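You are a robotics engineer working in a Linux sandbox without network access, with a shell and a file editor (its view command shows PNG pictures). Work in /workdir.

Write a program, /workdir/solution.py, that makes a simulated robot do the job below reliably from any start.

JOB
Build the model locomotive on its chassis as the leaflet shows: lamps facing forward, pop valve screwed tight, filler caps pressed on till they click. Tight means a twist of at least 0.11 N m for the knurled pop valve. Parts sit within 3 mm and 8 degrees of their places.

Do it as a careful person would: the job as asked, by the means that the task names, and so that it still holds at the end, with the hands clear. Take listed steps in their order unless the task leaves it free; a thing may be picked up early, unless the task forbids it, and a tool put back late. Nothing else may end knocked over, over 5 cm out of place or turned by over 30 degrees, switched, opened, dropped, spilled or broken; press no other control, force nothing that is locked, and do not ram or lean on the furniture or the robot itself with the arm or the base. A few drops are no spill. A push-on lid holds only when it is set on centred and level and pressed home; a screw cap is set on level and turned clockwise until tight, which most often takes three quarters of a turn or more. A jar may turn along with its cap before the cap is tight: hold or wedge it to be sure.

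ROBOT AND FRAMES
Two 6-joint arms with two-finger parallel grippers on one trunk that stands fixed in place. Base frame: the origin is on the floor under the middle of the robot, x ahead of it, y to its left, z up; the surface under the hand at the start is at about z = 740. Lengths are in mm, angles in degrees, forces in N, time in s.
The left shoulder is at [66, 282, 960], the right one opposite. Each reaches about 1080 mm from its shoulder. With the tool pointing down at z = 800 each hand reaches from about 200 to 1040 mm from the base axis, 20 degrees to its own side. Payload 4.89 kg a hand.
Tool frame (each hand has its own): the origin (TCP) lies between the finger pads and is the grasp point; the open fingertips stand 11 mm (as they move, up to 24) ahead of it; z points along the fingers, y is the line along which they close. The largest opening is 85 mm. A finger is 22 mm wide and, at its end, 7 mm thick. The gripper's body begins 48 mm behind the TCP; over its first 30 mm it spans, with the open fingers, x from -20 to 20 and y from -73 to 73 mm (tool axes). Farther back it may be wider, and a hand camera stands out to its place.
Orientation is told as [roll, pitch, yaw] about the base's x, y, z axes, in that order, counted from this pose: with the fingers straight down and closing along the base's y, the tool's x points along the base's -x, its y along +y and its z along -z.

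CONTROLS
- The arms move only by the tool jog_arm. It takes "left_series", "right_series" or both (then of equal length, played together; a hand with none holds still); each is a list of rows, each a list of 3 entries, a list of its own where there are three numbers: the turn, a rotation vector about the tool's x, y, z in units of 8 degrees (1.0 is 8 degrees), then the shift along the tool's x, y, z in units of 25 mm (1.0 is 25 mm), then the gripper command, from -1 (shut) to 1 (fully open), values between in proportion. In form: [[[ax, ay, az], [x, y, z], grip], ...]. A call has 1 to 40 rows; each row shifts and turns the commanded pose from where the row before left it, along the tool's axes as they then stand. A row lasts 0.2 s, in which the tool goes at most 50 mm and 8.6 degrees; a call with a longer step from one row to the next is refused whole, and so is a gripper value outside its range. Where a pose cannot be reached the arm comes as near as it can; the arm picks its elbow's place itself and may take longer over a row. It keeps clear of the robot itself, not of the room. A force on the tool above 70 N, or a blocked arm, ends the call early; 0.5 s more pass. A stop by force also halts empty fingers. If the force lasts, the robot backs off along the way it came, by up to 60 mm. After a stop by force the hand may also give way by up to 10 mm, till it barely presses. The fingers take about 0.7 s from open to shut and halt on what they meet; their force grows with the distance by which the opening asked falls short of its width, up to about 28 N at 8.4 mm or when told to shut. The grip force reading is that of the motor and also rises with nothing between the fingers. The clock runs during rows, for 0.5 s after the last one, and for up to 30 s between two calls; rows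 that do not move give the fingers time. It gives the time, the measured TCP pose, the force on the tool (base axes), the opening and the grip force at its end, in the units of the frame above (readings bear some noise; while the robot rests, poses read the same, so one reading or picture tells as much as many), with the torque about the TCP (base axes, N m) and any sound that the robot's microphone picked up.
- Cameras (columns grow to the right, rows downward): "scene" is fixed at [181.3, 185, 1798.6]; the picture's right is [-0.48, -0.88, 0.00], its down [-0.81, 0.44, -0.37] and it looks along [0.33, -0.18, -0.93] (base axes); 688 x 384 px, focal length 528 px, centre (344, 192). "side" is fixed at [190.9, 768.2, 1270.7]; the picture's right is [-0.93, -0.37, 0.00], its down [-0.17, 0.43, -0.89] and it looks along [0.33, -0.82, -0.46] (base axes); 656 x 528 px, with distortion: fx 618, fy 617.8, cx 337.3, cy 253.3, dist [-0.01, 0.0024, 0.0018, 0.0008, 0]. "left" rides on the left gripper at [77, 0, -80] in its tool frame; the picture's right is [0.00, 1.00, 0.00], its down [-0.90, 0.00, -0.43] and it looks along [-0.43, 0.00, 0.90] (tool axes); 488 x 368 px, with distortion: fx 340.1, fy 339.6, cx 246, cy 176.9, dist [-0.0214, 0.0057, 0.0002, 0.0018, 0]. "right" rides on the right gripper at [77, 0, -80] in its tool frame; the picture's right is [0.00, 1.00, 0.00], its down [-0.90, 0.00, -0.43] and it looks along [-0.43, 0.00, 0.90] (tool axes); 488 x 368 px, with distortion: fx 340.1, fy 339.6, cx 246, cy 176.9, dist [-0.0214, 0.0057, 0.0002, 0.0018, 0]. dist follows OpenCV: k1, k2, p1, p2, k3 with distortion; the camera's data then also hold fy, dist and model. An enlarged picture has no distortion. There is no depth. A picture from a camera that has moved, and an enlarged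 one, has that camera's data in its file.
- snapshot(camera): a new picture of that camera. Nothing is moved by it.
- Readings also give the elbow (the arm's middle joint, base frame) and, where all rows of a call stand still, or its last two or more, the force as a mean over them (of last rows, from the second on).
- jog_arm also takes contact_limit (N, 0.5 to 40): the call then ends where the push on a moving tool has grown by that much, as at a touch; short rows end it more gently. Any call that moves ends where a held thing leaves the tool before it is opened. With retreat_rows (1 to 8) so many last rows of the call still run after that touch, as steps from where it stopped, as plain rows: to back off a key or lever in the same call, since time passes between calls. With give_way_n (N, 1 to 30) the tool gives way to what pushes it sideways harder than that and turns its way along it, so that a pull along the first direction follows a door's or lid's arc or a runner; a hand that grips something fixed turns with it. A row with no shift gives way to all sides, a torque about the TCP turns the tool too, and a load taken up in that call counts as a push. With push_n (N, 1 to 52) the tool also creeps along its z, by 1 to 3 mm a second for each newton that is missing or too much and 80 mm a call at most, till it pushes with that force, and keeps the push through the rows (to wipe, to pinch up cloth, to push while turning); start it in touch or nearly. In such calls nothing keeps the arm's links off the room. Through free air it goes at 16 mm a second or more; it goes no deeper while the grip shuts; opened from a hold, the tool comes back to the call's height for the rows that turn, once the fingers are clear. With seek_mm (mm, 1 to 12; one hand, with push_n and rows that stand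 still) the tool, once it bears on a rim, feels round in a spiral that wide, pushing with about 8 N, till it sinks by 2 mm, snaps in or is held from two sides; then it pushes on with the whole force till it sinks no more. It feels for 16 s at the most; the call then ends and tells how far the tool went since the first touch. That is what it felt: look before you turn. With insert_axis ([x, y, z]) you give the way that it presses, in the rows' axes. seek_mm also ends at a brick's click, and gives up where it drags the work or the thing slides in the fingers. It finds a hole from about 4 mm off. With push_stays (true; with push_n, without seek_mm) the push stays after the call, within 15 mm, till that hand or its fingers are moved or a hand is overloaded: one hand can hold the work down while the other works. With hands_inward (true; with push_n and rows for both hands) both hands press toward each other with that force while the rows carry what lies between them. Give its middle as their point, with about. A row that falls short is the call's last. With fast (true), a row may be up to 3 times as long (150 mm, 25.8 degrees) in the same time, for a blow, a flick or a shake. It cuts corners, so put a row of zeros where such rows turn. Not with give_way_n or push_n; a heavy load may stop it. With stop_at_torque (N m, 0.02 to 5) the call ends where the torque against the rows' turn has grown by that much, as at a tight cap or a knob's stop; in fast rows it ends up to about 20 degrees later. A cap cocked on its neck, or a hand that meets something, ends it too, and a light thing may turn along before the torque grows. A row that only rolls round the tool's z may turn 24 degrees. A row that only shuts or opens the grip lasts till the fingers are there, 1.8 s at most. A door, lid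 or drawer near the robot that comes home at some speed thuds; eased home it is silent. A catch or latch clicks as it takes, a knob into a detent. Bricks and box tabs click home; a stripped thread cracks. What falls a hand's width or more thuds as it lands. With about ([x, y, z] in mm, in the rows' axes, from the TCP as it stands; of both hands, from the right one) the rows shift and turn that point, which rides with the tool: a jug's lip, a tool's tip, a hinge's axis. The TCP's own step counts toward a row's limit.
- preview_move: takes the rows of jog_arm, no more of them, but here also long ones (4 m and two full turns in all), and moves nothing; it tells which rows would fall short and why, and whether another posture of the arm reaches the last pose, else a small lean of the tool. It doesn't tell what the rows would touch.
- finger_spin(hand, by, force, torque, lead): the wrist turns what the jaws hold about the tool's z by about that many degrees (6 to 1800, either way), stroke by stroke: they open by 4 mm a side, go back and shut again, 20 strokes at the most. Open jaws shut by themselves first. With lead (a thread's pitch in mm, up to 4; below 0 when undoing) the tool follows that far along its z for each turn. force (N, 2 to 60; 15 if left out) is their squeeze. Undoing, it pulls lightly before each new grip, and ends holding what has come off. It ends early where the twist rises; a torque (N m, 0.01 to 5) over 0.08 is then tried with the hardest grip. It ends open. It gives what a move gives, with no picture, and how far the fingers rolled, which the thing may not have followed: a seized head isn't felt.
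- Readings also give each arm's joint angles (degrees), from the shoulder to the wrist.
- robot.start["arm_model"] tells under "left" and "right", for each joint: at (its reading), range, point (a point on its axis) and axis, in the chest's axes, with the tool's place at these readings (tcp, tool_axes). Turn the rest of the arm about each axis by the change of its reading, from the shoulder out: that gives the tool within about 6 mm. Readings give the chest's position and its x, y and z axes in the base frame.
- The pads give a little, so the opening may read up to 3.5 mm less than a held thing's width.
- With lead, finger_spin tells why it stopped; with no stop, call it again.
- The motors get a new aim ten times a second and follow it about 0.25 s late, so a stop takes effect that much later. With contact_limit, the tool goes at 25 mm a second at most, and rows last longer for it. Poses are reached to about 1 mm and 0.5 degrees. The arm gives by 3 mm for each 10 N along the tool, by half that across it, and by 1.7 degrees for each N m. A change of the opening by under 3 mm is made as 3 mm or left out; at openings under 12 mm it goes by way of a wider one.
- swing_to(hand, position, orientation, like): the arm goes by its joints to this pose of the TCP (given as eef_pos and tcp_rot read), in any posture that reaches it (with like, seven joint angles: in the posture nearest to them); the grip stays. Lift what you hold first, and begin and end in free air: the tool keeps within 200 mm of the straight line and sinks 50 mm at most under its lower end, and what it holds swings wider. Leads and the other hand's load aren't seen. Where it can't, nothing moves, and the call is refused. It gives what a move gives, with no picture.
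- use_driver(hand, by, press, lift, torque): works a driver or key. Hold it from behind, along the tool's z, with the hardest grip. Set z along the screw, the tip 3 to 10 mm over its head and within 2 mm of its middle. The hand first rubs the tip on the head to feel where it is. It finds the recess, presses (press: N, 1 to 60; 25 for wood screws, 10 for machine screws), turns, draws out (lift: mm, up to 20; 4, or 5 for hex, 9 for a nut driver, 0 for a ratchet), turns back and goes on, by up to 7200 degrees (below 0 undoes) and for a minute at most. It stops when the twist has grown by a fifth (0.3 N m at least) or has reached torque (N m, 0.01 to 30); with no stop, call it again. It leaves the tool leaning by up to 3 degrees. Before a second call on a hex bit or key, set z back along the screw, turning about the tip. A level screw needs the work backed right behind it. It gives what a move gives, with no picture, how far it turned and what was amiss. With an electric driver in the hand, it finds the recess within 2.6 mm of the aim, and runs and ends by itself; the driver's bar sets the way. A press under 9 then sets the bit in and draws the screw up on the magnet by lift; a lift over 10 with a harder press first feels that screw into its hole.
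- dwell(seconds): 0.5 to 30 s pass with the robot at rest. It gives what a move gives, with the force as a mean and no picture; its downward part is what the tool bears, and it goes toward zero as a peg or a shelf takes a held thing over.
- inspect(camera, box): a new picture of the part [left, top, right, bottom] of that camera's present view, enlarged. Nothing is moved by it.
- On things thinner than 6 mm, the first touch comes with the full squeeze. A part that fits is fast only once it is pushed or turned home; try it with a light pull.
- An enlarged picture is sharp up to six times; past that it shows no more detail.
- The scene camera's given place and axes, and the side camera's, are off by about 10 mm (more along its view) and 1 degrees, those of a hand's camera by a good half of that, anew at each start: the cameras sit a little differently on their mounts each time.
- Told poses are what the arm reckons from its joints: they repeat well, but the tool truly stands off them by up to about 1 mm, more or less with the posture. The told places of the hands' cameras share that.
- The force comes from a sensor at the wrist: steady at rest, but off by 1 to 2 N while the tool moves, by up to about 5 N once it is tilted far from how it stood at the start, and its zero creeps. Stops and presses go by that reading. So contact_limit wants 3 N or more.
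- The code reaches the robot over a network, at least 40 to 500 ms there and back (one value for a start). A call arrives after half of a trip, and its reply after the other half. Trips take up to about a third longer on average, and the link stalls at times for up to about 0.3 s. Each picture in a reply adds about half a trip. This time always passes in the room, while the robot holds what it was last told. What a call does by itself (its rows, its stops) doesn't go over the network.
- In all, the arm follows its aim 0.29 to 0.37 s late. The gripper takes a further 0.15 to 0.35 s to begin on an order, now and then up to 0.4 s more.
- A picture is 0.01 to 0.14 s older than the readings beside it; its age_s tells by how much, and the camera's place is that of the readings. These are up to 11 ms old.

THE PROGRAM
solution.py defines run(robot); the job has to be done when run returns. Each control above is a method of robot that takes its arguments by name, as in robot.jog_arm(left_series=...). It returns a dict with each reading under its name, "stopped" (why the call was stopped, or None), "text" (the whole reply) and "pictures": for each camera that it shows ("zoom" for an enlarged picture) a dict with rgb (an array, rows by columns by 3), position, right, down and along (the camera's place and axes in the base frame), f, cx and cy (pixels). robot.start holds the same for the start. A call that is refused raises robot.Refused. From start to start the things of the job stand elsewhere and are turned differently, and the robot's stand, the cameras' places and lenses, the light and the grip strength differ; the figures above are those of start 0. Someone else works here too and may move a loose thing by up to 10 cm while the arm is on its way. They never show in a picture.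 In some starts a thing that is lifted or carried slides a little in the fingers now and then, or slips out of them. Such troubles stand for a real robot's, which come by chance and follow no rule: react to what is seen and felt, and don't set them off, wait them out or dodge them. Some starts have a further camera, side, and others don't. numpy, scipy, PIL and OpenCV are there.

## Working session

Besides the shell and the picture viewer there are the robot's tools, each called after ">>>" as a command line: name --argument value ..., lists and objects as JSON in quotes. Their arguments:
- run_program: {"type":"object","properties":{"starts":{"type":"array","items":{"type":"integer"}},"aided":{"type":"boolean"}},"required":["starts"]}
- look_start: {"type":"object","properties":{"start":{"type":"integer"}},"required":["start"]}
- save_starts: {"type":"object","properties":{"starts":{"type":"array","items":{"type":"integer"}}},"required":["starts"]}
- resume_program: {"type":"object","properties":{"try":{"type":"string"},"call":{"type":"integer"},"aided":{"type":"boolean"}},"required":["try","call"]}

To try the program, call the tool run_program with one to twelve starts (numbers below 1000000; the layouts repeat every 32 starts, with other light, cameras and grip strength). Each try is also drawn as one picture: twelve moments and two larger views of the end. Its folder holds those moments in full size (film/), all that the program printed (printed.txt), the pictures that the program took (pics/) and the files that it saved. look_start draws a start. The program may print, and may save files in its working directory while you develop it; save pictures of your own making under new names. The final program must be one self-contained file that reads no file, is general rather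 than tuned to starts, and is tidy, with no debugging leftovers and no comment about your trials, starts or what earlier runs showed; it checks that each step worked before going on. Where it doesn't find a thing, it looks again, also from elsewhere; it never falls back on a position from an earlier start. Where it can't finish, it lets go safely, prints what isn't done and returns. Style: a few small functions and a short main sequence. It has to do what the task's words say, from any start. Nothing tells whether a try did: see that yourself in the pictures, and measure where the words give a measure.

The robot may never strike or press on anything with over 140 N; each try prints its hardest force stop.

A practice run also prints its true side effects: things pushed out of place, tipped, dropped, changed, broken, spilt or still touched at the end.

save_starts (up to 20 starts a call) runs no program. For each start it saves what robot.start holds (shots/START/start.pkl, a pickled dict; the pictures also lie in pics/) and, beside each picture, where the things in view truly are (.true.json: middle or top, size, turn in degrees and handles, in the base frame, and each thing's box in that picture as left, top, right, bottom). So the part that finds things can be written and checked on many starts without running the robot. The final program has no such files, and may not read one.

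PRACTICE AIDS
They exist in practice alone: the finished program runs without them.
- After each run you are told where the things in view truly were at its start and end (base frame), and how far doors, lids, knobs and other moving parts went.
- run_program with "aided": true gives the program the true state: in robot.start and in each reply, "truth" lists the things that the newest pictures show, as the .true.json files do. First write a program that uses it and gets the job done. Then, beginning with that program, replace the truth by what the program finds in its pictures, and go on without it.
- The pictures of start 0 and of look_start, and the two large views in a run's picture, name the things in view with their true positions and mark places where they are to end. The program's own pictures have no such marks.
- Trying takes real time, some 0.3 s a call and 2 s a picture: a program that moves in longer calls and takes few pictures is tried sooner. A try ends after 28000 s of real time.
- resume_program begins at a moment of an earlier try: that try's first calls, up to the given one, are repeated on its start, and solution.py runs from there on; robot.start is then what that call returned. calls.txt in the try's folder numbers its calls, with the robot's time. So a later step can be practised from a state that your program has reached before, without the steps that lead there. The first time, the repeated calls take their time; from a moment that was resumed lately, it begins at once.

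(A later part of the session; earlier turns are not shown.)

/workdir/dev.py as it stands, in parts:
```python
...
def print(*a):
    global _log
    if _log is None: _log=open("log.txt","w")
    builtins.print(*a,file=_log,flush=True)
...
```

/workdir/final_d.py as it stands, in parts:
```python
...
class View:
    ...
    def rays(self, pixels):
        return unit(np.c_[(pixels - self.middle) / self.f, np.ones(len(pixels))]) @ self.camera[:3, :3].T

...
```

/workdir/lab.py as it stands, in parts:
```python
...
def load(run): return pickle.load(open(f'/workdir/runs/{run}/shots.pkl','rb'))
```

>>> run_program --starts '[86,109,110,111,128,133]'

```text
start 86: the program ran to its end; ended at 1978 s after 950 calls; force stops 0; side effects: none; picture: runs/044_start86/film.png
truly, at the start (base frame, mm): side tank middle [522.0, 365.0, 763.0], turned -101.0 degrees; side tank middle [408.0, 177.0, 767.0], turned 171.0 degrees; green boiler middle [638.0, 283.0, 785.0], turned -86.0 degrees; black smokebox middle [630.0, -233.0, 786.0], turned -90.0 degrees; smokebox door middle [565.0, -194.0, 768.0], turned 155.0 degrees; copper capped chimney middle [465.0, -337.0, 772.0], turned 158.0 degrees; brass dome middle [696.0, -323.0, 755.0], turned -104.0 degrees; red gas tank middle [454.0, 22.0, 771.0], turned 22.0 degrees; cab front middle [533.0, 192.0, 797.0], turned -90.0 degrees; coal bunker middle [533.0, 277.0, 797.0], turned -90.0 degrees; cab roof middle [464.0, -420.0, 754.0], turned 1.0 degrees; front buffer middle [417.0, -257.0, 756.0], turned -20.0 degrees; white head lamp middle [457.0, 120.0, 761.0], turned 53.0 degrees; front buffer middle [374.0, -107.0, 747.0], turned -114.0 degrees; white head lamp middle [392.0, 102.0, 761.0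], turned 110.0 degrees; tank filler cap middle [529.0, 134.0, 755.0], turned -6.0 degrees
truly, at the end (base frame, mm): side tank middle [541.0, -30.0, 839.0], turned 90.0 degrees; side tank middle [619.0, -30.0, 839.0], turned 90.0 degrees; green boiler middle [581.0, -35.0, 857.0], turned -90.0 degrees; black smokebox middle [581.0, -111.0, 858.0], turned -89.0 degrees; smokebox door middle [581.0, -131.0, 855.0], turned -89.0 degrees; copper capped chimney middle [581.0, -111.0, 906.0], turned -176.0 degrees; brass dome middle [581.0, -57.0, 895.0], turned -168.0 degrees; red gas tank middle [581.0, 53.0, 843.0], turned 2.0 degrees; cab front middle [580.0, 30.0, 869.0], turned -90.0 degrees; coal bunker middle [580.0, 81.0, 869.0], turned -90.0 degrees; cab roof middle [581.0, 51.0, 919.0], turned 90.0 degrees; front buffer middle [612.0, -153.0, 807.0], turned -90.0 degrees; white head lamp middle [622.0, -142.0, 833.0], turned -91.0 degrees; front buffer middle [549.0, -152.0, 807.0], turned -90.0 degrees; white head lamp middle [539.0, -142.0, 833.0], turned -90.0 degrees; tank filler cap middle [541.0, -30.0, 858.0], turned -20.0 degrees
Setback: the pop valve has left the fingers.
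Setback: the coal bunker has left the fingers.
The locomotive is built.

start 109: the program ran to its end; ended at 1749 s after 897 calls; force stops 0; side effects: none; picture: runs/044_start109/film.png
truly, at the start (base frame, mm): side tank middle [513.0, 335.0, 767.0], turned 179.0 degrees; side tank middle [499.0, 173.0, 767.0], turned -178.0 degrees; green boiler middle [678.0, 470.0, 776.0], turned -159.0 degrees; black smokebox middle [506.0, 35.0, 786.0], turned -1.0 degrees; smokebox door middle [594.0, -162.0, 773.0], turned -171.0 degrees; copper capped chimney middle [820.0, -249.0, 752.0], turned -91.0 degrees; brass dome middle [718.0, -340.0, 755.0], turned 174.0 degrees; red gas tank middle [772.0, 107.0, 771.0], turned -133.0 degrees; cab front middle [633.0, 292.0, 797.0], turned -90.0 degrees; coal bunker middle [633.0, 377.0, 797.0], turned -90.0 degrees; cab roof middle [513.0, -298.0, 758.0], turned -45.0 degrees; front buffer middle [523.0, -38.0, 757.0], turned 115.0 degrees; white head lamp middle [465.0, -82.0, 749.0], turned 58.0 degrees; front buffer middle [488.0, -145.0, 755.0], turned 153.0 degrees; white head lamp middle [661.0, -103.0, 761.0], turned -25.0 degrees; tank filler cap middle [618.0, 253.0, 755.0], turned 56.0 degrees
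truly, at the end (base frame, mm): side tank middle [641.0, 71.0, 839.0], turned 90.0 degrees; side tank middle [719.0, 70.0, 839.0], turned -90.0 degrees; green boiler middle [680.0, 66.0, 857.0], turned -89.0 degrees; black smokebox middle [680.0, -10.0, 858.0], turned -89.0 degrees; smokebox door middle [680.0, -31.0, 855.0], turned -89.0 degrees; copper capped chimney middle [680.0, -10.0, 906.0], turned -134.0 degrees; brass dome middle [681.0, 44.0, 895.0], turned -165.0 degrees; red gas tank middle [680.0, 154.0, 843.0], turned -52.0 degrees; cab front middle [680.0, 131.0, 869.0], turned -90.0 degrees; coal bunker middle [681.0, 181.0, 869.0], turned -90.0 degrees; cab roof middle [680.0, 152.0, 919.0], turned -90.0 degrees; front buffer middle [712.0, -52.0, 807.0], turned -90.0 degrees; white head lamp middle [639.0, -42.0, 833.0], turned -90.0 degrees; front buffer middle [649.0, -52.0, 807.0], turned -89.0 degrees; white head lamp middle [721.0, -41.0, 833.0], turned -90.0 degrees; tank filler cap middle [641.0, 71.0, 858.0], turned -159.0 degrees
The locomotive is built.

start 110: the program ran to its end; ended at 2057 s after 898 calls; force stops 0; side effects: none; picture: runs/044_start110/film.png
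truly, at the start (base frame, mm): side tank middle [313.0, 276.0, 767.0], turned -67.0 degrees; side tank middle [327.0, 127.0, 767.0], turned -90.0 degrees; green boiler middle [561.0, 256.0, 785.0], turned 35.0 degrees; black smokebox middle [302.0, 24.0, 786.0], turned -78.0 degrees; smokebox door middle [430.0, -258.0, 777.0], turned -90.0 degrees; copper capped chimney middle [300.0, -309.0, 772.0], turned -79.0 degrees; brass dome middle [550.0, -440.0, 755.0], turned 20.0 degrees; red gas tank middle [312.0, -153.0, 771.0], turned -17.0 degrees; cab front middle [433.0, 192.0, 797.0], turned -90.0 degrees; coal bunker middle [433.0, 277.0, 797.0], turned -90.0 degrees; cab roof middle [383.0, -362.0, 763.0], turned -16.0 degrees; front buffer middle [276.0, -235.0, 752.0], turned 160.0 degrees; white head lamp middle [454.0, -211.0, 761.0], turned 40.0 degrees; front buffer middle [374.0, -114.0, 757.0], turned 19.0 degrees; white head lamp middle [388.0, -193.0, 761.0], turned 9.0 degrees; tank filler cap middle [395.0, 131.0, 755.0], turned 46.0 degrees
truly, at the end (base frame, mm): side tank middle [441.0, -30.0, 839.0], turned -90.0 degrees; side tank middle [519.0, -30.0, 839.0], turned 90.0 degrees; green boiler middle [480.0, -35.0, 857.0], turned -89.0 degrees; black smokebox middle [480.0, -111.0, 858.0], turned -90.0 degrees; smokebox door middle [480.0, -131.0, 855.0], turned -90.0 degrees; copper capped chimney middle [480.0, -111.0, 906.0], turned -85.0 degrees; brass dome middle [481.0, -57.0, 895.0], turned 19.0 degrees; red gas tank middle [480.0, 53.0, 843.0], turned -163.0 degrees; cab front middle [480.0, 30.0, 869.0], turned -90.0 degrees; coal bunker middle [480.0, 81.0, 869.0], turned -90.0 degrees; cab roof middle [479.0, 52.0, 919.0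], turned -90.0 degrees; front buffer middle [448.0, -152.0, 807.0], turned -91.0 degrees; white head lamp middle [439.0, -142.0, 833.0], turned -90.0 degrees; front buffer middle [512.0, -152.0, 807.0], turned -90.0 degrees; white head lamp middle [521.0, -142.0, 833.0], turned -92.0 degrees; tank filler cap middle [441.0, -30.0, 858.0], turned 39.0 degrees
The locomotive is built.

start 111: the program ran to its end; ended at 2007 s after 921 calls; force stops 0; side effects: none; picture: runs/044_start111/film.png
truly, at the start (base frame, mm): side tank middle [453.0, 279.0, 767.0], turned 71.0 degrees; side tank middle [443.0, 139.0, 767.0], turned 87.0 degrees; green boiler middle [725.0, 286.0, 785.0], turned 156.0 degrees; black smokebox middle [637.0, -217.0, 786.0], turned 162.0 degrees; smokebox door middle [476.0, -45.0, 768.0], turned 157.0 degrees; copper capped chimney middle [756.0, -276.0, 763.0], turned -34.0 degrees; brass dome middle [470.0, -289.0, 764.0], turned -53.0 degrees; red gas tank middle [484.0, 35.0, 771.0], turned 63.0 degrees; cab front middle [583.0, 192.0, 797.0], turned -90.0 degrees; coal bunker middle [583.0, 277.0, 797.0], turned -90.0 degrees; cab roof middle [636.0, -438.0, 748.0], turned -97.0 degrees; front buffer middle [404.0, -185.0, 746.0], turned 9.0 degrees; white head lamp middle [718.0, -92.0, 761.0], turned -81.0 degrees; front buffer middle [474.0, -177.0, 756.0], turned -115.0 degrees; white head lamp middle [507.0, -106.0, 761.0], turned -70.0 degrees; tank filler cap middle [531.0, -36.0, 755.0], turned 28.0 degrees
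truly, at the end (base frame, mm): side tank middle [591.0, -30.0, 839.0], turned 90.0 degrees; side tank middle [669.0, -30.0, 839.0], turned -90.0 degrees; green boiler middle [630.0, -35.0, 857.0], turned -91.0 degrees; black smokebox middle [630.0, -111.0, 858.0], turned -90.0 degrees; smokebox door middle [630.0, -131.0, 855.0], turned -90.0 degrees; copper capped chimney middle [630.0, -111.0, 906.0], turned -161.0 degrees; brass dome middle [630.0, -57.0, 895.0], turned -133.0 degrees; red gas tank middle [631.0, 53.0, 843.0], turned 6.0 degrees; cab front middle [630.0, 30.0, 869.0], turned -90.0 degrees; coal bunker middle [630.0, 81.0, 869.0], turned -90.0 degrees; cab roof middle [630.0, 52.0, 919.0], turned 90.0 degrees; front buffer middle [598.0, -152.0, 807.0], turned -90.0 degrees; white head lamp middle [672.0, -142.0, 833.0], turned -90.0 degrees; front buffer middle [662.0, -152.0, 807.0], turned -91.0 degrees; white head lamp middle [589.0, -142.0, 833.0], turned -90.0 degrees; tank filler cap middle [591.0, -30.0, 858.0], turned -24.0 degrees
Setback: the smokebox door has left the fingers.
Setback: the cab roof has left the fingers.
The locomotive is built.

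start 128: the program ran to its end; ended at 1704 s after 810 calls; force stops 0; side effects: none; picture: runs/044_start128/film.png
truly, at the start (base frame, mm): side tank middle [558.0, 347.0, 758.0], turned 45.0 degrees; side tank middle [379.0, 60.0, 765.0], turned 110.0 degrees; green boiler middle [656.0, 249.0, 785.0], turned -83.0 degrees; black smokebox middle [630.0, -283.0, 786.0], turned -90.0 degrees; smokebox door middle [416.0, -85.0, 768.0], turned -74.0 degrees; copper capped chimney middle [642.0, -351.0, 772.0], turned 22.0 degrees; brass dome middle [571.0, -464.0, 755.0], turned 88.0 degrees; red gas tank middle [352.0, -155.0, 751.0], turned -88.0 degrees; cab front middle [533.0, 142.0, 797.0], turned -90.0 degrees; coal bunker middle [533.0, 227.0, 797.0], turned -90.0 degrees; cab roof middle [425.0, -472.0, 753.0], turned 78.0 degrees; front buffer middle [406.0, -35.0, 756.0], turned -40.0 degrees; white head lamp middle [624.0, 125.0, 761.0], turned 171.0 degrees; front buffer middle [465.0, -161.0, 757.0], turned -5.0 degrees; white head lamp middle [660.0, -96.0, 761.0], turned 59.0 degrees; tank filler cap middle [501.0, 60.0, 755.0], turned -154.0 degrees
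truly, at the end (base frame, mm): side tank middle [542.0, -80.0, 839.0], turned -90.0 degrees; side tank middle [620.0, -80.0, 839.0], turned -90.0 degrees; green boiler middle [580.0, -85.0, 857.0], turned -89.0 degrees; black smokebox middle [581.0, -160.0, 858.0], turned -90.0 degrees; smokebox door middle [581.0, -180.0, 855.0], turned -90.0 degrees; copper capped chimney middle [581.0, -160.0, 906.0], turned -147.0 degrees; brass dome middle [581.0, -106.0, 895.0], turned 129.0 degrees; red gas tank middle [581.0, 3.0, 843.0], turned 55.0 degrees; cab front middle [581.0, -20.0, 869.0], turned -90.0 degrees; coal bunker middle [580.0, 31.0, 869.0], turned -90.0 degrees; cab roof middle [580.0, 3.0, 919.0], turned 89.0 degrees; front buffer middle [549.0, -202.0, 807.0], turned -89.0 degrees; white head lamp middle [622.0, -192.0, 833.0], turned -90.0 degrees; front buffer middle [612.0, -202.0, 807.0], turned -91.0 degrees; white head lamp middle [540.0, -191.0, 833.0], turned -91.0 degrees; tank filler cap middle [542.0, -80.0, 858.0], turned 118.0 degrees
The locomotive is built.

start 133: the program ran to its end; ended at 1703 s after 864 calls; force stops 0; side effects: none; picture: runs/044_start133/film.png
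truly, at the start (base frame, mm): side tank middle [614.0, 322.0, 763.0], turned 76.0 degrees; side tank middle [449.0, 96.0, 767.0], turned 91.0 degrees; green boiler middle [469.0, 290.0, 783.0], turned 56.0 degrees; black smokebox middle [680.0, -283.0, 786.0], turned -90.0 degrees; smokebox door middle [580.0, -308.0, 777.0], turned -90.0 degrees; copper capped chimney middle [576.0, -503.0, 763.0], turned 154.0 degrees; brass dome middle [817.0, -384.0, 754.0], turned 59.0 degrees; red gas tank middle [468.0, -31.0, 771.0], turned -15.0 degrees; cab front middle [583.0, 142.0, 797.0], turned -90.0 degrees; coal bunker middle [583.0, 227.0, 797.0], turned -90.0 degrees; cab roof middle [483.0, -423.0, 763.0], turned 19.0 degrees; front buffer middle [546.0, -228.0, 757.0], turned -104.0 degrees; white head lamp middle [455.0, -241.0, 761.0], turned 80.0 degrees; front buffer middle [491.0, -188.0, 757.0], turned 179.0 degrees; white head lamp middle [501.0, 63.0, 761.0], turned 47.0 degrees; tank filler cap middle [543.0, 52.0, 755.0], turned 106.0 degrees
truly, at the end (base frame, mm): side tank middle [591.0, -80.0, 839.0], turned -90.0 degrees; side tank middle [670.0, -80.0, 839.0], turned -90.0 degrees; green boiler middle [631.0, -85.0, 857.0], turned -90.0 degrees; black smokebox middle [630.0, -161.0, 858.0], turned -90.0 degrees; smokebox door middle [630.0, -181.0, 855.0], turned -90.0 degrees; copper capped chimney middle [630.0, -161.0, 906.0], turned -30.0 degrees; brass dome middle [631.0, -107.0, 895.0], turned 100.0 degrees; red gas tank middle [630.0, 3.0, 843.0], turned 95.0 degrees; cab front middle [630.0, -20.0, 869.0], turned -90.0 degrees; coal bunker middle [630.0, 31.0, 869.0], turned -90.0 degrees; cab roof middle [630.0, 2.0, 919.0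], turned -90.0 degrees; front buffer middle [662.0, -202.0, 807.0], turned -90.0 degrees; white head lamp middle [671.0, -192.0, 833.0], turned -90.0 degrees; front buffer middle [598.0, -202.0, 807.0], turned -90.0 degrees; white head lamp middle [589.0, -192.0, 833.0], turned -90.0 degrees; tank filler cap middle [591.0, -80.0, 858.0], turned 169.0 degrees
The locomotive is built.
```

```bash
cd /workdir && cmp solution.py final_d.py && echo same; ls runs/044_start86; cat runs/044_start86/printed.txt | tail -5
```

```text
same
calls.txt
film
film.png
pics
printed.txt
solution.py
Setback: the pop valve has left the fingers.
Setback: the coal bunker has left the fingers.
The locomotive is built.
```

View /workdir/runs/044_start86/film.png

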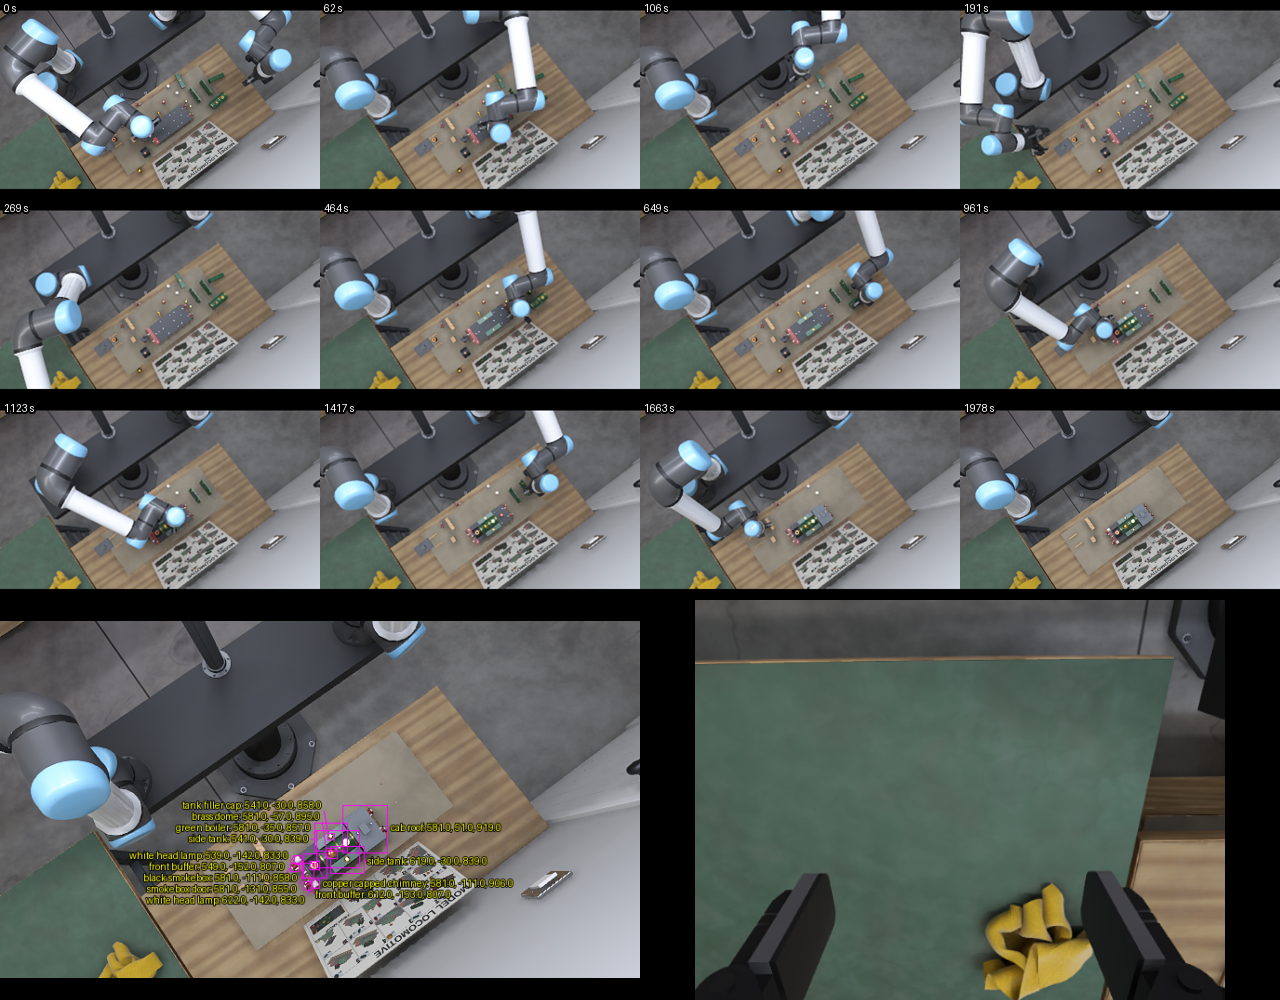

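>>> run_program --starts '[87,90,93,113,121,127]'

```text
start 87: the program ran to its end; ended at 1812 s after 933 calls; force stops 0; side effects: none; picture: runs/045_start87/film.png
truly, at the start (base frame, mm): side tank middle [468.0, 372.0, 763.0], turned -95.0 degrees; side tank middle [477.0, 127.0, 767.0], turned -90.0 degrees; green boiler middle [712.0, 307.0, 785.0], turned 11.0 degrees; black smokebox middle [442.0, -22.0, 786.0], turned 72.0 degrees; smokebox door middle [672.0, -199.0, 768.0], turned -166.0 degrees; copper capped chimney middle [649.0, -296.0, 772.0], turned 19.0 degrees; brass dome middle [587.0, -352.0, 764.0], turned 124.0 degrees; red gas tank middle [496.0, -138.0, 771.0], turned -137.0 degrees; cab front middle [583.0, 192.0, 797.0], turned -90.0 degrees; coal bunker middle [583.0, 277.0, 797.0], turned -90.0 degrees; cab roof middle [460.0, -352.0, 760.0], turned -170.0 degrees; front buffer middle [463.0, -242.0, 757.0], turned -76.0 degrees; white head lamp middle [713.0, 84.0, 761.0], turned -78.0 degrees; front buffer middle [444.0, -181.0, 757.0], turned 88.0 degrees; white head lamp middle [443.0, 134.0, 761.0], turned -97.0 degrees; tank filler cap middle [535.0, 52.0, 755.0], turned -90.0 degrees
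truly, at the end (base frame, mm): side tank middle [591.0, -30.0, 839.0], turned 90.0 degrees; side tank middle [669.0, -30.0, 839.0], turned 90.0 degrees; green boiler middle [630.0, -35.0, 857.0], turned -89.0 degrees; black smokebox middle [630.0, -111.0, 858.0], turned -90.0 degrees; smokebox door middle [630.0, -132.0, 854.0], turned -90.0 degrees; copper capped chimney middle [630.0, -111.0, 906.0], turned -147.0 degrees; brass dome middle [630.0, -57.0, 895.0], turned -105.0 degrees; red gas tank middle [631.0, 53.0, 843.0], turned -83.0 degrees; cab front middle [630.0, 30.0, 869.0], turned -90.0 degrees; coal bunker middle [630.0, 81.0, 869.0], turned -90.0 degrees; cab roof middle [630.0, 52.0, 919.0], turned 90.0 degrees; front buffer middle [662.0, -152.0, 807.0], turned -90.0 degrees; white head lamp middle [671.0, -142.0, 833.0], turned -90.0 degrees; front buffer middle [598.0, -152.0, 807.0], turned -90.0 degrees; white head lamp middle [589.0, -142.0, 833.0], turned -90.0 degrees; tank filler cap middle [669.0, -30.0, 858.0], turned -160.0 degrees
Setback: the filler cap has left the fingers.
Setback: the chimney has left the fingers.
Setback: the coal bunker has left the fingers.
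The locomotive is built.

start 90: the program ran to its end; ended at 1615 s after 863 calls; force stops 0; side effects: none; picture: runs/045_start90/film.png
truly, at the start (base frame, mm): side tank middle [643.0, 398.0, 758.0], turned -37.0 degrees; side tank middle [498.0, 114.0, 767.0], turned -42.0 degrees; green boiler middle [716.0, 259.0, 785.0], turned 119.0 degrees; black smokebox middle [645.0, -216.0, 786.0], turned 175.0 degrees; smokebox door middle [580.0, -258.0, 777.0], turned -90.0 degrees; copper capped chimney middle [712.0, -293.0, 772.0], turned 96.0 degrees; brass dome middle [664.0, -290.0, 764.0], turned -40.0 degrees; red gas tank middle [554.0, -210.0, 771.0], turned -167.0 degrees; cab front middle [583.0, 192.0, 797.0], turned -90.0 degrees; coal bunker middle [583.0, 277.0, 797.0], turned -90.0 degrees; cab roof middle [524.0, -436.0, 753.0], turned 134.0 degrees; front buffer middle [511.0, -152.0, 756.0], turned 25.0 degrees; white head lamp middle [512.0, 42.0, 761.0], turned 71.0 degrees; front buffer middle [479.0, -242.0, 756.0], turned 16.0 degrees; white head lamp middle [475.0, 22.0, 761.0], turned 78.0 degrees; tank filler cap middle [627.0, 140.0, 755.0], turned -71.0 degrees
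truly, at the end (base frame, mm): side tank middle [591.0, -30.0, 839.0], turned -90.0 degrees; side tank middle [669.0, -29.0, 839.0], turned 90.0 degrees; green boiler middle [630.0, -35.0, 857.0], turned -90.0 degrees; black smokebox middle [630.0, -110.0, 858.0], turned -91.0 degrees; smokebox door middle [630.0, -130.0, 855.0], turned -91.0 degrees; copper capped chimney middle [630.0, -110.0, 906.0], turned -79.0 degrees; brass dome middle [631.0, -57.0, 895.0], turned -31.0 degrees; red gas tank middle [630.0, 53.0, 843.0], turned 145.0 degrees; cab front middle [630.0, 30.0, 869.0], turned -90.0 degrees; coal bunker middle [630.0, 81.0, 869.0], turned -90.0 degrees; cab roof middle [630.0, 52.0, 919.0], turned -90.0 degrees; front buffer middle [663.0, -152.0, 807.0], turned -90.0 degrees; white head lamp middle [671.0, -141.0, 833.0], turned -90.0 degrees; front buffer middle [598.0, -152.0, 807.0], turned -91.0 degrees; white head lamp middle [589.0, -142.0, 833.0], turned -90.0 degrees; tank filler cap middle [591.0, -30.0, 858.0], turned -150.0 degrees
Setback: the dome has left the fingers.
The locomotive is built.

start 93: the program ran to its end; ended at 1549 s after 850 calls; force stops 0; side effects: none; picture: runs/045_start93/film.png
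truly, at the start (base frame, mm): side tank middle [391.0, 264.0, 763.0], turned -45.0 degrees; side tank middle [308.0, -114.0, 752.0], turned 79.0 degrees; green boiler middle [584.0, 171.0, 785.0], turned -82.0 degrees; black smokebox middle [600.0, -314.0, 786.0], turned -28.0 degrees; smokebox door middle [513.0, -303.0, 768.0], turned -139.0 degrees; copper capped chimney middle [488.0, -486.0, 772.0], turned -112.0 degrees; brass dome middle [617.0, -478.0, 764.0], turned -60.0 degrees; red gas tank middle [406.0, -232.0, 771.0], turned -10.0 degrees; cab front middle [483.0, 92.0, 797.0], turned -90.0 degrees; coal bunker middle [483.0, 177.0, 797.0], turned -90.0 degrees; cab roof middle [367.0, -443.0, 761.0], turned -73.0 degrees; front buffer middle [349.0, -293.0, 756.0], turned -180.0 degrees; white head lamp middle [356.0, -349.0, 761.0], turned -27.0 degrees; front buffer middle [416.0, -365.0, 757.0], turned 83.0 degrees; white head lamp middle [356.0, -203.0, 761.0], turned -126.0 degrees; tank filler cap middle [434.0, -116.0, 755.0], turned -160.0 degrees
truly, at the end (base frame, mm): side tank middle [492.0, -130.0, 839.0], turned 90.0 degrees; side tank middle [570.0, -130.0, 839.0], turned -90.0 degrees; green boiler middle [531.0, -135.0, 857.0], turned -90.0 degrees; black smokebox middle [530.0, -211.0, 858.0], turned -90.0 degrees; smokebox door middle [531.0, -231.0, 854.0], turned -90.0 degrees; copper capped chimney middle [531.0, -211.0, 906.0], turned -93.0 degrees; brass dome middle [530.0, -157.0, 895.0], turned 55.0 degrees; red gas tank middle [531.0, -47.0, 843.0], turned 41.0 degrees; cab front middle [531.0, -70.0, 869.0], turned -90.0 degrees; coal bunker middle [531.0, -19.0, 869.0], turned -90.0 degrees; cab roof middle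 [531.0, -47.0, 919.0], turned 90.0 degrees; front buffer middle [499.0, -253.0, 807.0], turned -91.0 degrees; white head lamp middle [490.0, -242.0, 833.0], turned -90.0 degrees; front buffer middle [563.0, -252.0, 807.0], turned -89.0 degrees; white head lamp middle [572.0, -242.0, 833.0], turned -90.0 degrees; tank filler cap middle [570.0, -130.0, 858.0], turned 60.0 degrees
The locomotive is built.

start 113: the program ran to its end; ended at 1965 s after 872 calls; force stops 0; side effects: none; picture: runs/045_start113/film.png
truly, at the start (base frame, mm): side tank middle [512.0, 316.0, 752.0], turned 178.0 degrees; side tank middle [536.0, 59.0, 767.0], turned 104.0 degrees; green boiler middle [771.0, 331.0, 765.0], turned 159.0 degrees; black smokebox middle [730.0, -283.0, 786.0], turned -90.0 degrees; smokebox door middle [650.0, -249.0, 768.0], turned -139.0 degrees; copper capped chimney middle [694.0, -480.0, 763.0], turned 20.0 degrees; brass dome middle [696.0, -353.0, 764.0], turned 67.0 degrees; red gas tank middle [509.0, -40.0, 771.0], turned -153.0 degrees; cab front middle [633.0, 142.0, 797.0], turned -90.0 degrees; coal bunker middle [633.0, 227.0, 797.0], turned -90.0 degrees; cab roof middle [599.0, -481.0, 753.0], turned -3.0 degrees; front buffer middle [467.0, -309.0, 747.0], turned 88.0 degrees; white head lamp middle [587.0, -199.0, 761.0], turned 135.0 degrees; front buffer middle [568.0, -273.0, 769.0], turned -90.0 degrees; white head lamp middle [496.0, -199.0, 761.0], turned 31.0 degrees; tank filler cap middle [617.0, 104.0, 755.0], turned 31.0 degrees
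truly, at the end (base frame, mm): side tank middle [641.0, -80.0, 839.0], turned 90.0 degrees; side tank middle [719.0, -80.0, 839.0], turned 90.0 degrees; green boiler middle [680.0, -85.0, 857.0], turned -90.0 degrees; black smokebox middle [680.0, -161.0, 858.0], turned -90.0 degrees; smokebox door middle [680.0, -181.0, 855.0], turned -90.0 degrees; copper capped chimney middle [680.0, -161.0, 906.0], turned -83.0 degrees; brass dome middle [680.0, -107.0, 895.0], turned -88.0 degrees; red gas tank middle [680.0, 3.0, 843.0], turned 78.0 degrees; cab front middle [681.0, -20.0, 869.0], turned -90.0 degrees; coal bunker middle [680.0, 31.0, 869.0], turned -90.0 degrees; cab roof middle [680.0, 2.0, 919.0], turned 90.0 degrees; front buffer middle [648.0, -202.0, 807.0], turned -91.0 degrees; white head lamp middle [721.0, -192.0, 833.0], turned -90.0 degrees; front buffer middle [712.0, -202.0, 807.0], turned -90.0 degrees; white head lamp middle [639.0, -192.0, 833.0], turned -90.0 degrees; tank filler cap middle [641.0, -80.0, 858.0], turned -174.0 degrees
The locomotive is built.

start 121: the program ran to its end; ended at 1921 s after 1027 calls; force stops 0; side effects: none; picture: runs/045_start121/film.png
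truly, at the start (base frame, mm): side tank middle [391.0, 287.0, 752.0], turned 5.0 degrees; side tank middle [353.0, 22.0, 767.0], turned -1.0 degrees; green boiler middle [548.0, 114.0, 785.0], turned 104.0 degrees; black smokebox middle [541.0, -359.0, 786.0], turned -72.0 degrees; smokebox door middle [430.0, -358.0, 777.0], turned -90.0 degrees; copper capped chimney middle [552.0, -533.0, 752.0], turned -177.0 degrees; brass dome middle [477.0, -551.0, 755.0], turned -175.0 degrees; red gas tank middle [292.0, -26.0, 771.0], turned -91.0 degrees; cab front middle [433.0, 92.0, 797.0], turned -90.0 degrees; coal bunker middle [433.0, 177.0, 797.0], turned -90.0 degrees; cab roof middle [327.0, -518.0, 754.0], turned -127.0 degrees; front buffer middle [274.0, -335.0, 751.0], turned 156.0 degrees; white head lamp middle [365.0, -231.0, 761.0], turned 19.0 degrees; front buffer middle [412.0, -302.0, 757.0], turned -157.0 degrees; white head lamp middle [368.0, -352.0, 761.0], turned -47.0 degrees; tank filler cap middle [385.0, -48.0, 755.0], turned -90.0 degrees
truly, at the end (base frame, mm): side tank middle [441.0, -130.0, 839.0], turned -90.0 degrees; side tank middle [519.0, -130.0, 839.0], turned -90.0 degrees; green boiler middle [480.0, -134.0, 857.0], turned -90.0 degrees; black smokebox middle [481.0, -210.0, 858.0], turned -90.0 degrees; smokebox door middle [480.0, -230.0, 855.0], turned -91.0 degrees; copper capped chimney middle [481.0, -211.0, 906.0], turned 90.0 degrees; brass dome middle [481.0, -156.0, 895.0], turned 55.0 degrees; red gas tank middle [480.0, -47.0, 843.0], turned -25.0 degrees; cab front middle [481.0, -70.0, 869.0], turned -91.0 degrees; coal bunker middle [480.0, -19.0, 869.0], turned -90.0 degrees; cab roof middle [480.0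, -48.0, 919.0], turned -91.0 degrees; front buffer middle [449.0, -252.0, 807.0], turned -90.0 degrees; white head lamp middle [522.0, -242.0, 833.0], turned -89.0 degrees; front buffer middle [512.0, -252.0, 807.0], turned -91.0 degrees; white head lamp middle [439.0, -242.0, 833.0], turned -90.0 degrees; tank filler cap middle [441.0, -130.0, 858.0], turned -96.0 degrees
Setback: the boiler has left the fingers.
Setback: the coal bunker has left the fingers.
Setback: the coal bunker has left the fingers.
The locomotive is built.

start 127: the program ran to its end; ended at 1764 s after 842 calls; force stops 0; side effects: none; picture: runs/045_start127/film.png
truly, at the start (base frame, mm): side tank middle [369.0, 313.0, 767.0], turned 95.0 degrees; side tank middle [418.0, 123.0, 767.0], turned 140.0 degrees; green boiler middle [593.0, 232.0, 785.0], turned -90.0 degrees; black smokebox middle [416.0, -133.0, 786.0], turned -45.0 degrees; smokebox door middle [480.0, -258.0, 777.0], turned -90.0 degrees; copper capped chimney middle [347.0, -433.0, 763.0], turned -161.0 degrees; brass dome middle [564.0, -276.0, 764.0], turned 163.0 degrees; red gas tank middle [498.0, -209.0, 771.0], turned 149.0 degrees; cab front middle [483.0, 192.0, 797.0], turned -90.0 degrees; coal bunker middle [483.0, 277.0, 797.0], turned -90.0 degrees; cab roof middle [423.0, -338.0, 765.0], turned -90.0 degrees; front buffer middle [412.0, -256.0, 756.0], turned 161.0 degrees; white head lamp middle [315.0, -5.0, 748.0], turned -102.0 degrees; front buffer middle [347.0, -155.0, 756.0], turned -33.0 degrees; white head lamp middle [356.0, 32.0, 761.0], turned 150.0 degrees; tank filler cap middle [435.0, 52.0, 755.0], turned -90.0 degrees
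truly, at the end (base frame, mm): side tank middle [491.0, -30.0, 839.0], turned -90.0 degrees; side tank middle [570.0, -30.0, 839.0], turned -90.0 degrees; green boiler middle [530.0, -35.0, 857.0], turned -89.0 degrees; black smokebox middle [531.0, -111.0, 858.0], turned -91.0 degrees; smokebox door middle [530.0, -131.0, 854.0], turned -90.0 degrees; copper capped chimney middle [530.0, -110.0, 906.0], turned -130.0 degrees; brass dome middle [531.0, -57.0, 895.0], turned 160.0 degrees; red gas tank middle [531.0, 53.0, 843.0], turned 158.0 degrees; cab front middle [531.0, 30.0, 869.0], turned -90.0 degrees; coal bunker middle [531.0, 81.0, 869.0], turned -90.0 degrees; cab roof middle [530.0, 52.0, 919.0], turned 90.0 degrees; front buffer middle [562.0, -152.0, 807.0], turned -92.0 degrees; white head lamp middle [489.0, -142.0, 833.0], turned -89.0 degrees; front buffer middle [498.0, -152.0, 807.0], turned -91.0 degrees; white head lamp middle [571.0, -142.0, 833.0], turned -90.0 degrees; tank filler cap middle [491.0, -30.0, 858.0], turned -45.0 degrees
The locomotive is built.
```

```bash
cd /workdir; ls runs/045_start87/film | tail -5; ls runs/045_start87/pics | tail -12; tail -30 runs/045_start87/calls.txt | cut -c1-200; grep -n -i "finger_spin" runs/04[45]_*/calls.txt | cut -c1-220 | head -40
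```

```text
07_913s.png
08_1104s.png
09_1290s.png
10_1590s.png
11_1812s.png
983_zoom.json
983_zoom.png
984_zoom.json
984_zoom.png
987_zoom.json
987_zoom.png
988_zoom.json
988_zoom.png
989_zoom.json
989_zoom.png
990_zoom.json
990_zoom.png
904 1778.4 s preview_move
905 1781.6 s jog_arm
906 1781.7 s inspect
907 1782.5 s preview_move
908 1784.6 s jog_arm
909 1784.8 s inspect
910 1785.0 s inspect
911 1785.1 s inspect
912 1785.4 s inspect
913 1785.7 s preview_move
914 1790.8 s jog_arm
915 1791.0 s inspect
916 1791.2 s inspect
917 1791.4 s inspect
918 1791.6 s inspect
919 1791.9 s preview_move
920 1794.9 s jog_arm
921 1795.0 s inspect
922 1795.2 s inspect
923 1795.5 s inspect
924 1795.6 s inspect
925 1795.9 s preview_move
926 1799.1 s jog_arm
927 1799.2 s inspect
928 1799.4 s inspect
929 1799.6 s inspect
930 1799.8 s inspect
931 1804.7 s jog_arm
932 1805.0 s preview_move
933 1811.8 s jog_arm
runs/044_start109/calls.txt:473:473 931.5 s finger_spin
runs/044_start109/calls.txt:474:474 968.6 s finger_spin
runs/044_start109/calls.txt:475:475 981.3 s finger_spin
runs/044_start110/calls.txt:515:515 1200.8 s finger_spin
runs/044_start110/calls.txt:516:516 1236.6 s finger_spin
runs/044_start110/calls.txt:517:517 1249.0 s finger_spin
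runs/044_start111/calls.txt:471:471 1073.0 s finger_spin
runs/044_start111/calls.txt:472:472 1109.4 s finger_spin
runs/044_start111/calls.txt:473:473 1122.0 s finger_spin
runs/044_start128/calls.txt:435:435 921.2 s finger_spin
runs/044_start128/calls.txt:436:436 958.1 s finger_spin
runs/044_start128/calls.txt:437:437 970.4 s finger_spin
runs/044_start133/calls.txt:503:503 982.9 s finger_spin
runs/044_start133/calls.txt:504:504 1021.1 s finger_spin
runs/044_start133/calls.txt:505:505 1033.3 s finger_spin
runs/044_start86/calls.txt:560:560 1171.0 s finger_spin
runs/044_start86/calls.txt:561:561 1206.5 s finger_spin
runs/044_start86/calls.txt:562:562 1218.5 s finger_spin
runs/045_start113/calls.txt:522:522 1220.6 s finger_spin
runs/045_start113/calls.txt:523:523 1257.4 s finger_spin
runs/045_start113/calls.txt:524:524 1270.1 s finger_spin
runs/045_start121/calls.txt:519:519 1042.0 s finger_spin
runs/045_start121/calls.txt:520:520 1087.6 s finger_spin
runs/045_start121/calls.txt:521:521 1100.3 s finger_spin
runs/045_start127/calls.txt:442:442 922.7 s finger_spin
runs/045_start127/calls.txt:443:443 958.0 s finger_spin
runs/045_start127/calls.txt:444:444 970.7 s finger_spin
runs/045_start87/calls.txt:540:540 1104.0 s finger_spin
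runs/045_start87/calls.txt:541:541 1140.3 s finger_spin
runs/045_start87/calls.txt:542:542 1152.8 s finger_spin
runs/045_start90/calls.txt:486:486 919.3 s finger_spin
runs/045_start90/calls.txt:487:487 963.7 s finger_spin
runs/045_start90/calls.txt:488:488 975.8 s finger_spin
runs/045_start93/calls.txt:450:450 872.1 s finger_spin
runs/045_start93/calls.txt:451:451 909.3 s finger_spin
runs/045_start93/calls.txt:452:452 923.2 s finger_spin
```

```bash
cd /workdir && grep -n -i -E "def (screw|fit_valve|fit_cap|press|tight|run|check_model)|click|torque" solution.py | head -30; sed -n '/^def run/,$p' solution.py
```

```text
909:        self.clicked = False
918:        self.clicked |= "snap" in str(reply.get("heard"))
1725:def tightness(gap):
2235:        hand.clicked = False
2241:def screw_tight(bench, valve):
2252:        reply = hand.note(bench.robot.finger_spin(hand=hand.side, by=720, torque=TIGHT, lead=1.5))
2253:        refusals = refusals + 1 if "rose to the torque" in reply["text"] else 0
2261:def press_home(bench, cap, seat):
2262:    """Presses a cap down with the shut fingertips; tells whether it has clicked, or is felt to be fully down."""
2274:        clicked = any(each.clicked for each in bench.hands)
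2275:        if clicked:
2277:    home = clicked or hand.pose[2, 3] - reach < seat[2, 3] - 0.3
2351:def check_model(bench):
2394:def run(robot):
def run(robot):
    bench = Bench(robot)
    try:
        get_bearings(bench)
        lay_out(bench)
        build(bench)
        check_model(bench)
        build(bench)
    except Exception as trouble:
        print(f"Stopped: {trouble}.")
    try:
        recover(bench)
        for hand in bench.hands:
            park(bench, hand)
    except (Setback, robot.Refused) as setback:
        print(f"The arms stay where they are: {setback}.")
    undone = [step.kind.name for step in to_do(bench)]
    print("Not done: " + ", ".join(undone) + "." if undone else "The locomotive is built.")
```

```bash
cd /workdir && sed -n 2241,2282p solution.py; grep -n "^TIGHT" solution.py; python3 - <<'E'
import glob,json,re,os,numpy as np,cv2
ch={'044_start86':(580,-30),'044_start109':(680,70),'044_start110':(480,-30),'044_start111':(630,-30),'044_start128':(581,-80),'044_start133':(630,-80),
'045_start87':(630,-30),'045_start90':(630,-30),'045_start93':(531,-130),'045_start113':(680,-80),'045_start121':(480,-130),'045_start127':(530,-30)}
tiles=[]
for r,(x,y) in ch.items():
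    fs=sorted(glob.glob(f'runs/{r}/pics/*.json'),key=lambda f:int(os.path.basename(f).split('_')[0]))[-16:]
    best=None
    for f in fs:
        j=json.load(open(f)); im=cv2.imread(f[:-4]+'png')
        if im is None or 'position' not in j: continue
        R=np.array([j['right'],j['down'],j['along']]); 
        P=np.array([[x-50,y-50,860],[x+50,y-50,860],[x-50,y+50,860],[x+50,y+50,860],[x,y+10,900.]])
        q=(P-np.array(j['position']))@R.T
        f_=j.get('f',j.get('fx')); u=q[:,0]/q[:,2]*f_+j['cx']; v=q[:,1]/q[:,2]*f_+j['cy']
        ins=((u>0)&(u<im.shape[1])&(v>0)&(v<im.shape[0])).sum()
        s=ins*10+min(f_/q[:,2].mean(),9)
        if best is None or s>best[0]: best=(s,f,im)
    im=cv2.resize(best[2],(400,320),interpolation=cv2.INTER_AREA); cv2.putText(im,r,(4,16),0,.55,(0,255,255),2); tiles.append(im); print(r,best[:2])
cv2.imwrite('v/end12.png',np.vstack([np.hstack(tiles[i:i+4]) for i in (0,4,8)]))
E
```

```text
def screw_tight(bench, valve):
    """Turns the valve clockwise until it has twice refused to go further."""
    valve.pose = pose(valve.pose[:3, 3], bench.chassis.pose[:3, :3])
    grips = grips_from(VALVE, VALVE.pinches[:1])
    plan = best_plan(bench, valve, grips[np.abs(grips.tools[:, :2, 2:]).max((1, 2)) < 0.01], valve.pose @ VALVE.twins)
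    if not plan:
        raise Setback("the pop valve cannot be gripped for turning")
    hand, refusals = plan.hand, 0
    grasp(bench, plan, valve)
    top = hand.pose[2, 3]
    for _ in range(8):
        reply = hand.note(bench.robot.finger_spin(hand=hand.side, by=720, torque=TIGHT, lead=1.5))
        refusals = refusals + 1 if "rose to the torque" in reply["text"] else 0
        if refusals == 2:
            break
    valve.pose = shifted(valve.pose, (hand.pose[2, 3] - top) * Z)
    let_go(bench, hand)
    return refusals == 2


def press_home(bench, cap, seat):
    """Presses a cap down with the shut fingertips; tells whether it has clicked, or is felt to be fully down."""
    hand, reach = hand_for(bench, cap.centre), cap.shape.hull[:, 2].max() + tip_reach(0)
    over = cap.pose[:3, 3] + (reach + 10) * Z
    tool = max((pose(over, turn(Z, yaw) @ DOWN) for yaw in range(0, 360, 15)),
               key=lambda T: min(hand_room(hand.side, advanced(T, 10), 0, bench.things(cap)), 8)
               - np.linalg.norm(turn_vector(T @ inverse(hand.pose))) / 100)
    ready_fingers(bench, hand, 0)
    travel(bench, hand, advanced(tool, -8))
    hand.slide(advanced(tool, 4), 3.0)
    hand.slide(advanced(tool, 14), 2.0, contact_limit=4)
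    for force in (34, 45):
        hand.push(-Z, force, rows=10)
        clicked = any(each.clicked for each in bench.hands)
        if clicked:
            break
    home = clicked or hand.pose[2, 3] - reach < seat[2, 3] - 0.3
    hand.slide(advanced(tool, -25))
    cap.pose = shifted(cap.pose, home * (seat - cap.pose)[2, 3] * Z)
    return home


2157:TIGHT = 0.15                # N m, safely over the 0.11 that the pop valve needs
044_start86 (np.float64(22.168256861184243), 'runs/044_start86/pics/1004_zoom.json')
044_start109 (np.float64(32.06312557828237), 'runs/044_start109/pics/949_zoom.json')
044_start110 (np.float64(22.125407446721983), 'runs/044_start110/pics/950_zoom.json')
044_start111 (np.float64(22.1374803398408), 'runs/044_start111/pics/974_zoom.json')
044_start128 (np.float64(22.074811684504063), 'runs/044_start128/pics/864_zoom.json')
044_start133 (np.float64(22.064656673127608), 'runs/044_start133/pics/918_zoom.json')
045_start87 (np.float64(22.11526671139208), 'runs/045_start87/pics/984_zoom.json')
045_start90 (np.float64(22.08827228640084), 'runs/045_start90/pics/913_zoom.json')
045_start93 (np.float64(22.088639167243194), 'runs/045_start93/pics/900_zoom.json')
045_start113 (np.float64(22.08925738034977), 'runs/045_start113/pics/927_zoom.json')
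045_start121 (np.float64(32.027172617848926), 'runs/045_start121/pics/1082_zoom.json')
045_start127 (np.float64(32.127735410458776), 'runs/045_start127/pics/895_zoom.json')
```

View /workdir/v/end12.png

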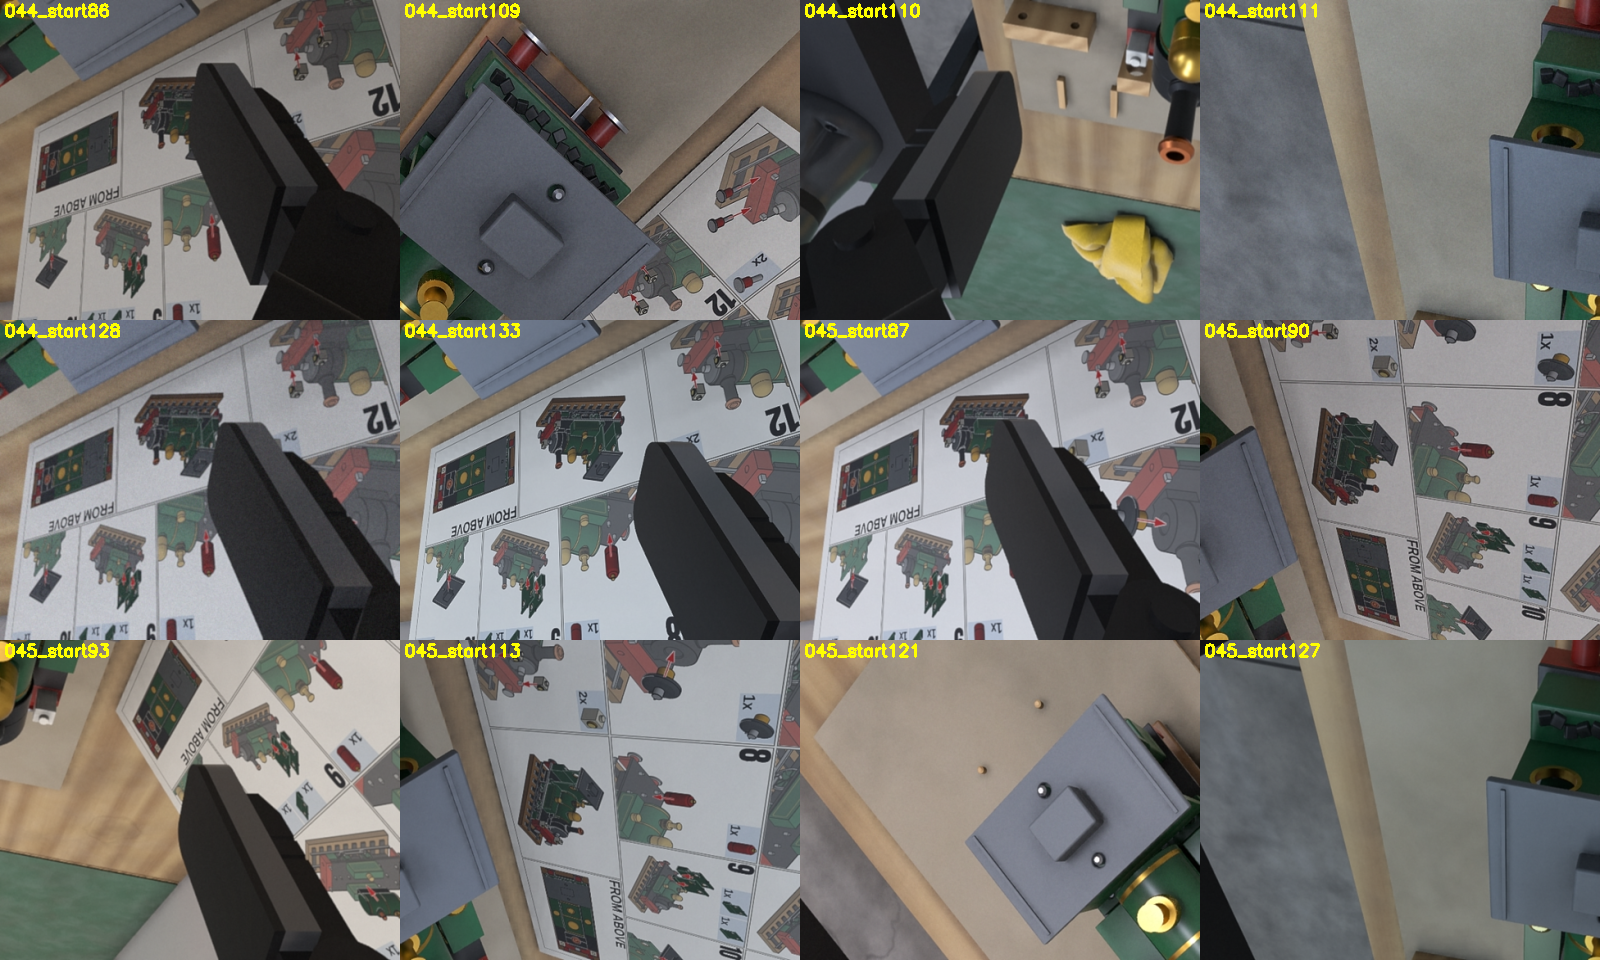

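```bash
cd /workdir && python3 - <<'E'
import glob,json,os,numpy as np,cv2
ch={'044_start86':(580,-30),'044_start109':(680,70),'044_start110':(480,-30),'044_start111':(630,-30),'044_start128':(581,-80),'044_start133':(630,-80),
'045_start87':(630,-30),'045_start90':(630,-30),'045_start93':(531,-130),'045_start113':(680,-80),'045_start121':(480,-130),'045_start127':(530,-30)}
tiles=[]
for r,(x,y) in ch.items():
    fs=sorted(glob.glob(f'runs/{r}/pics/*_zoom.json'),key=lambda f:int(os.path.basename(f).split('_')[0]))[-16:]
    groups={}
    for f in fs:
        j=json.load(open(f)); groups.setdefault(tuple(np.round(np.array(j['position'])/5)),[]).append((j,f))
    best=None
    for g in groups.values():
        C=np.array(g[0][0]['position']); a=np.array([x,y-15,872.])-C; d=np.linalg.norm(a); a/=d
        rt=np.array([0,1.,0])-a*a[1]; rt/=np.linalg.norm(rt); dn=np.cross(a,rt)
        u,v=np.meshgrid(np.arange(400)-200,np.arange(320)-160); rays=a*d*2.1+u[...,None]*rt+v[...,None]*dn
        out=np.zeros((320,400,3),np.uint8); cov=np.zeros((320,400),bool)
        for j,f in g:
            im=cv2.imread(f[:-4]+'png'); q=rays@np.array([j['right'],j['down'],j['along']]).T
            f_=j.get('f',j.get('fx')); U=(q[...,0]/q[...,2]*f_+j['cx']).astype('f4'); V=(q[...,1]/q[...,2]*f_+j['cy']).astype('f4')
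            m=(U>=0)&(U<im.shape[1]-1)&(V>=0)&(V<im.shape[0]-1); out[m]=cv2.remap(im,U,V,1)[m]; cov|=m
        s=cov.mean()*0.5-a[2]
        if best is None or s>best[0]: best=(s,out)
    cv2.putText(best[1],r,(4,16),0,.55,(0,255,255),2); tiles.append(best[1])
cv2.imwrite('v/end12b.png',np.vstack([np.hstack(tiles[i:i+4]) for i in (0,4,8)]))
E
```

```text
(no output)
```

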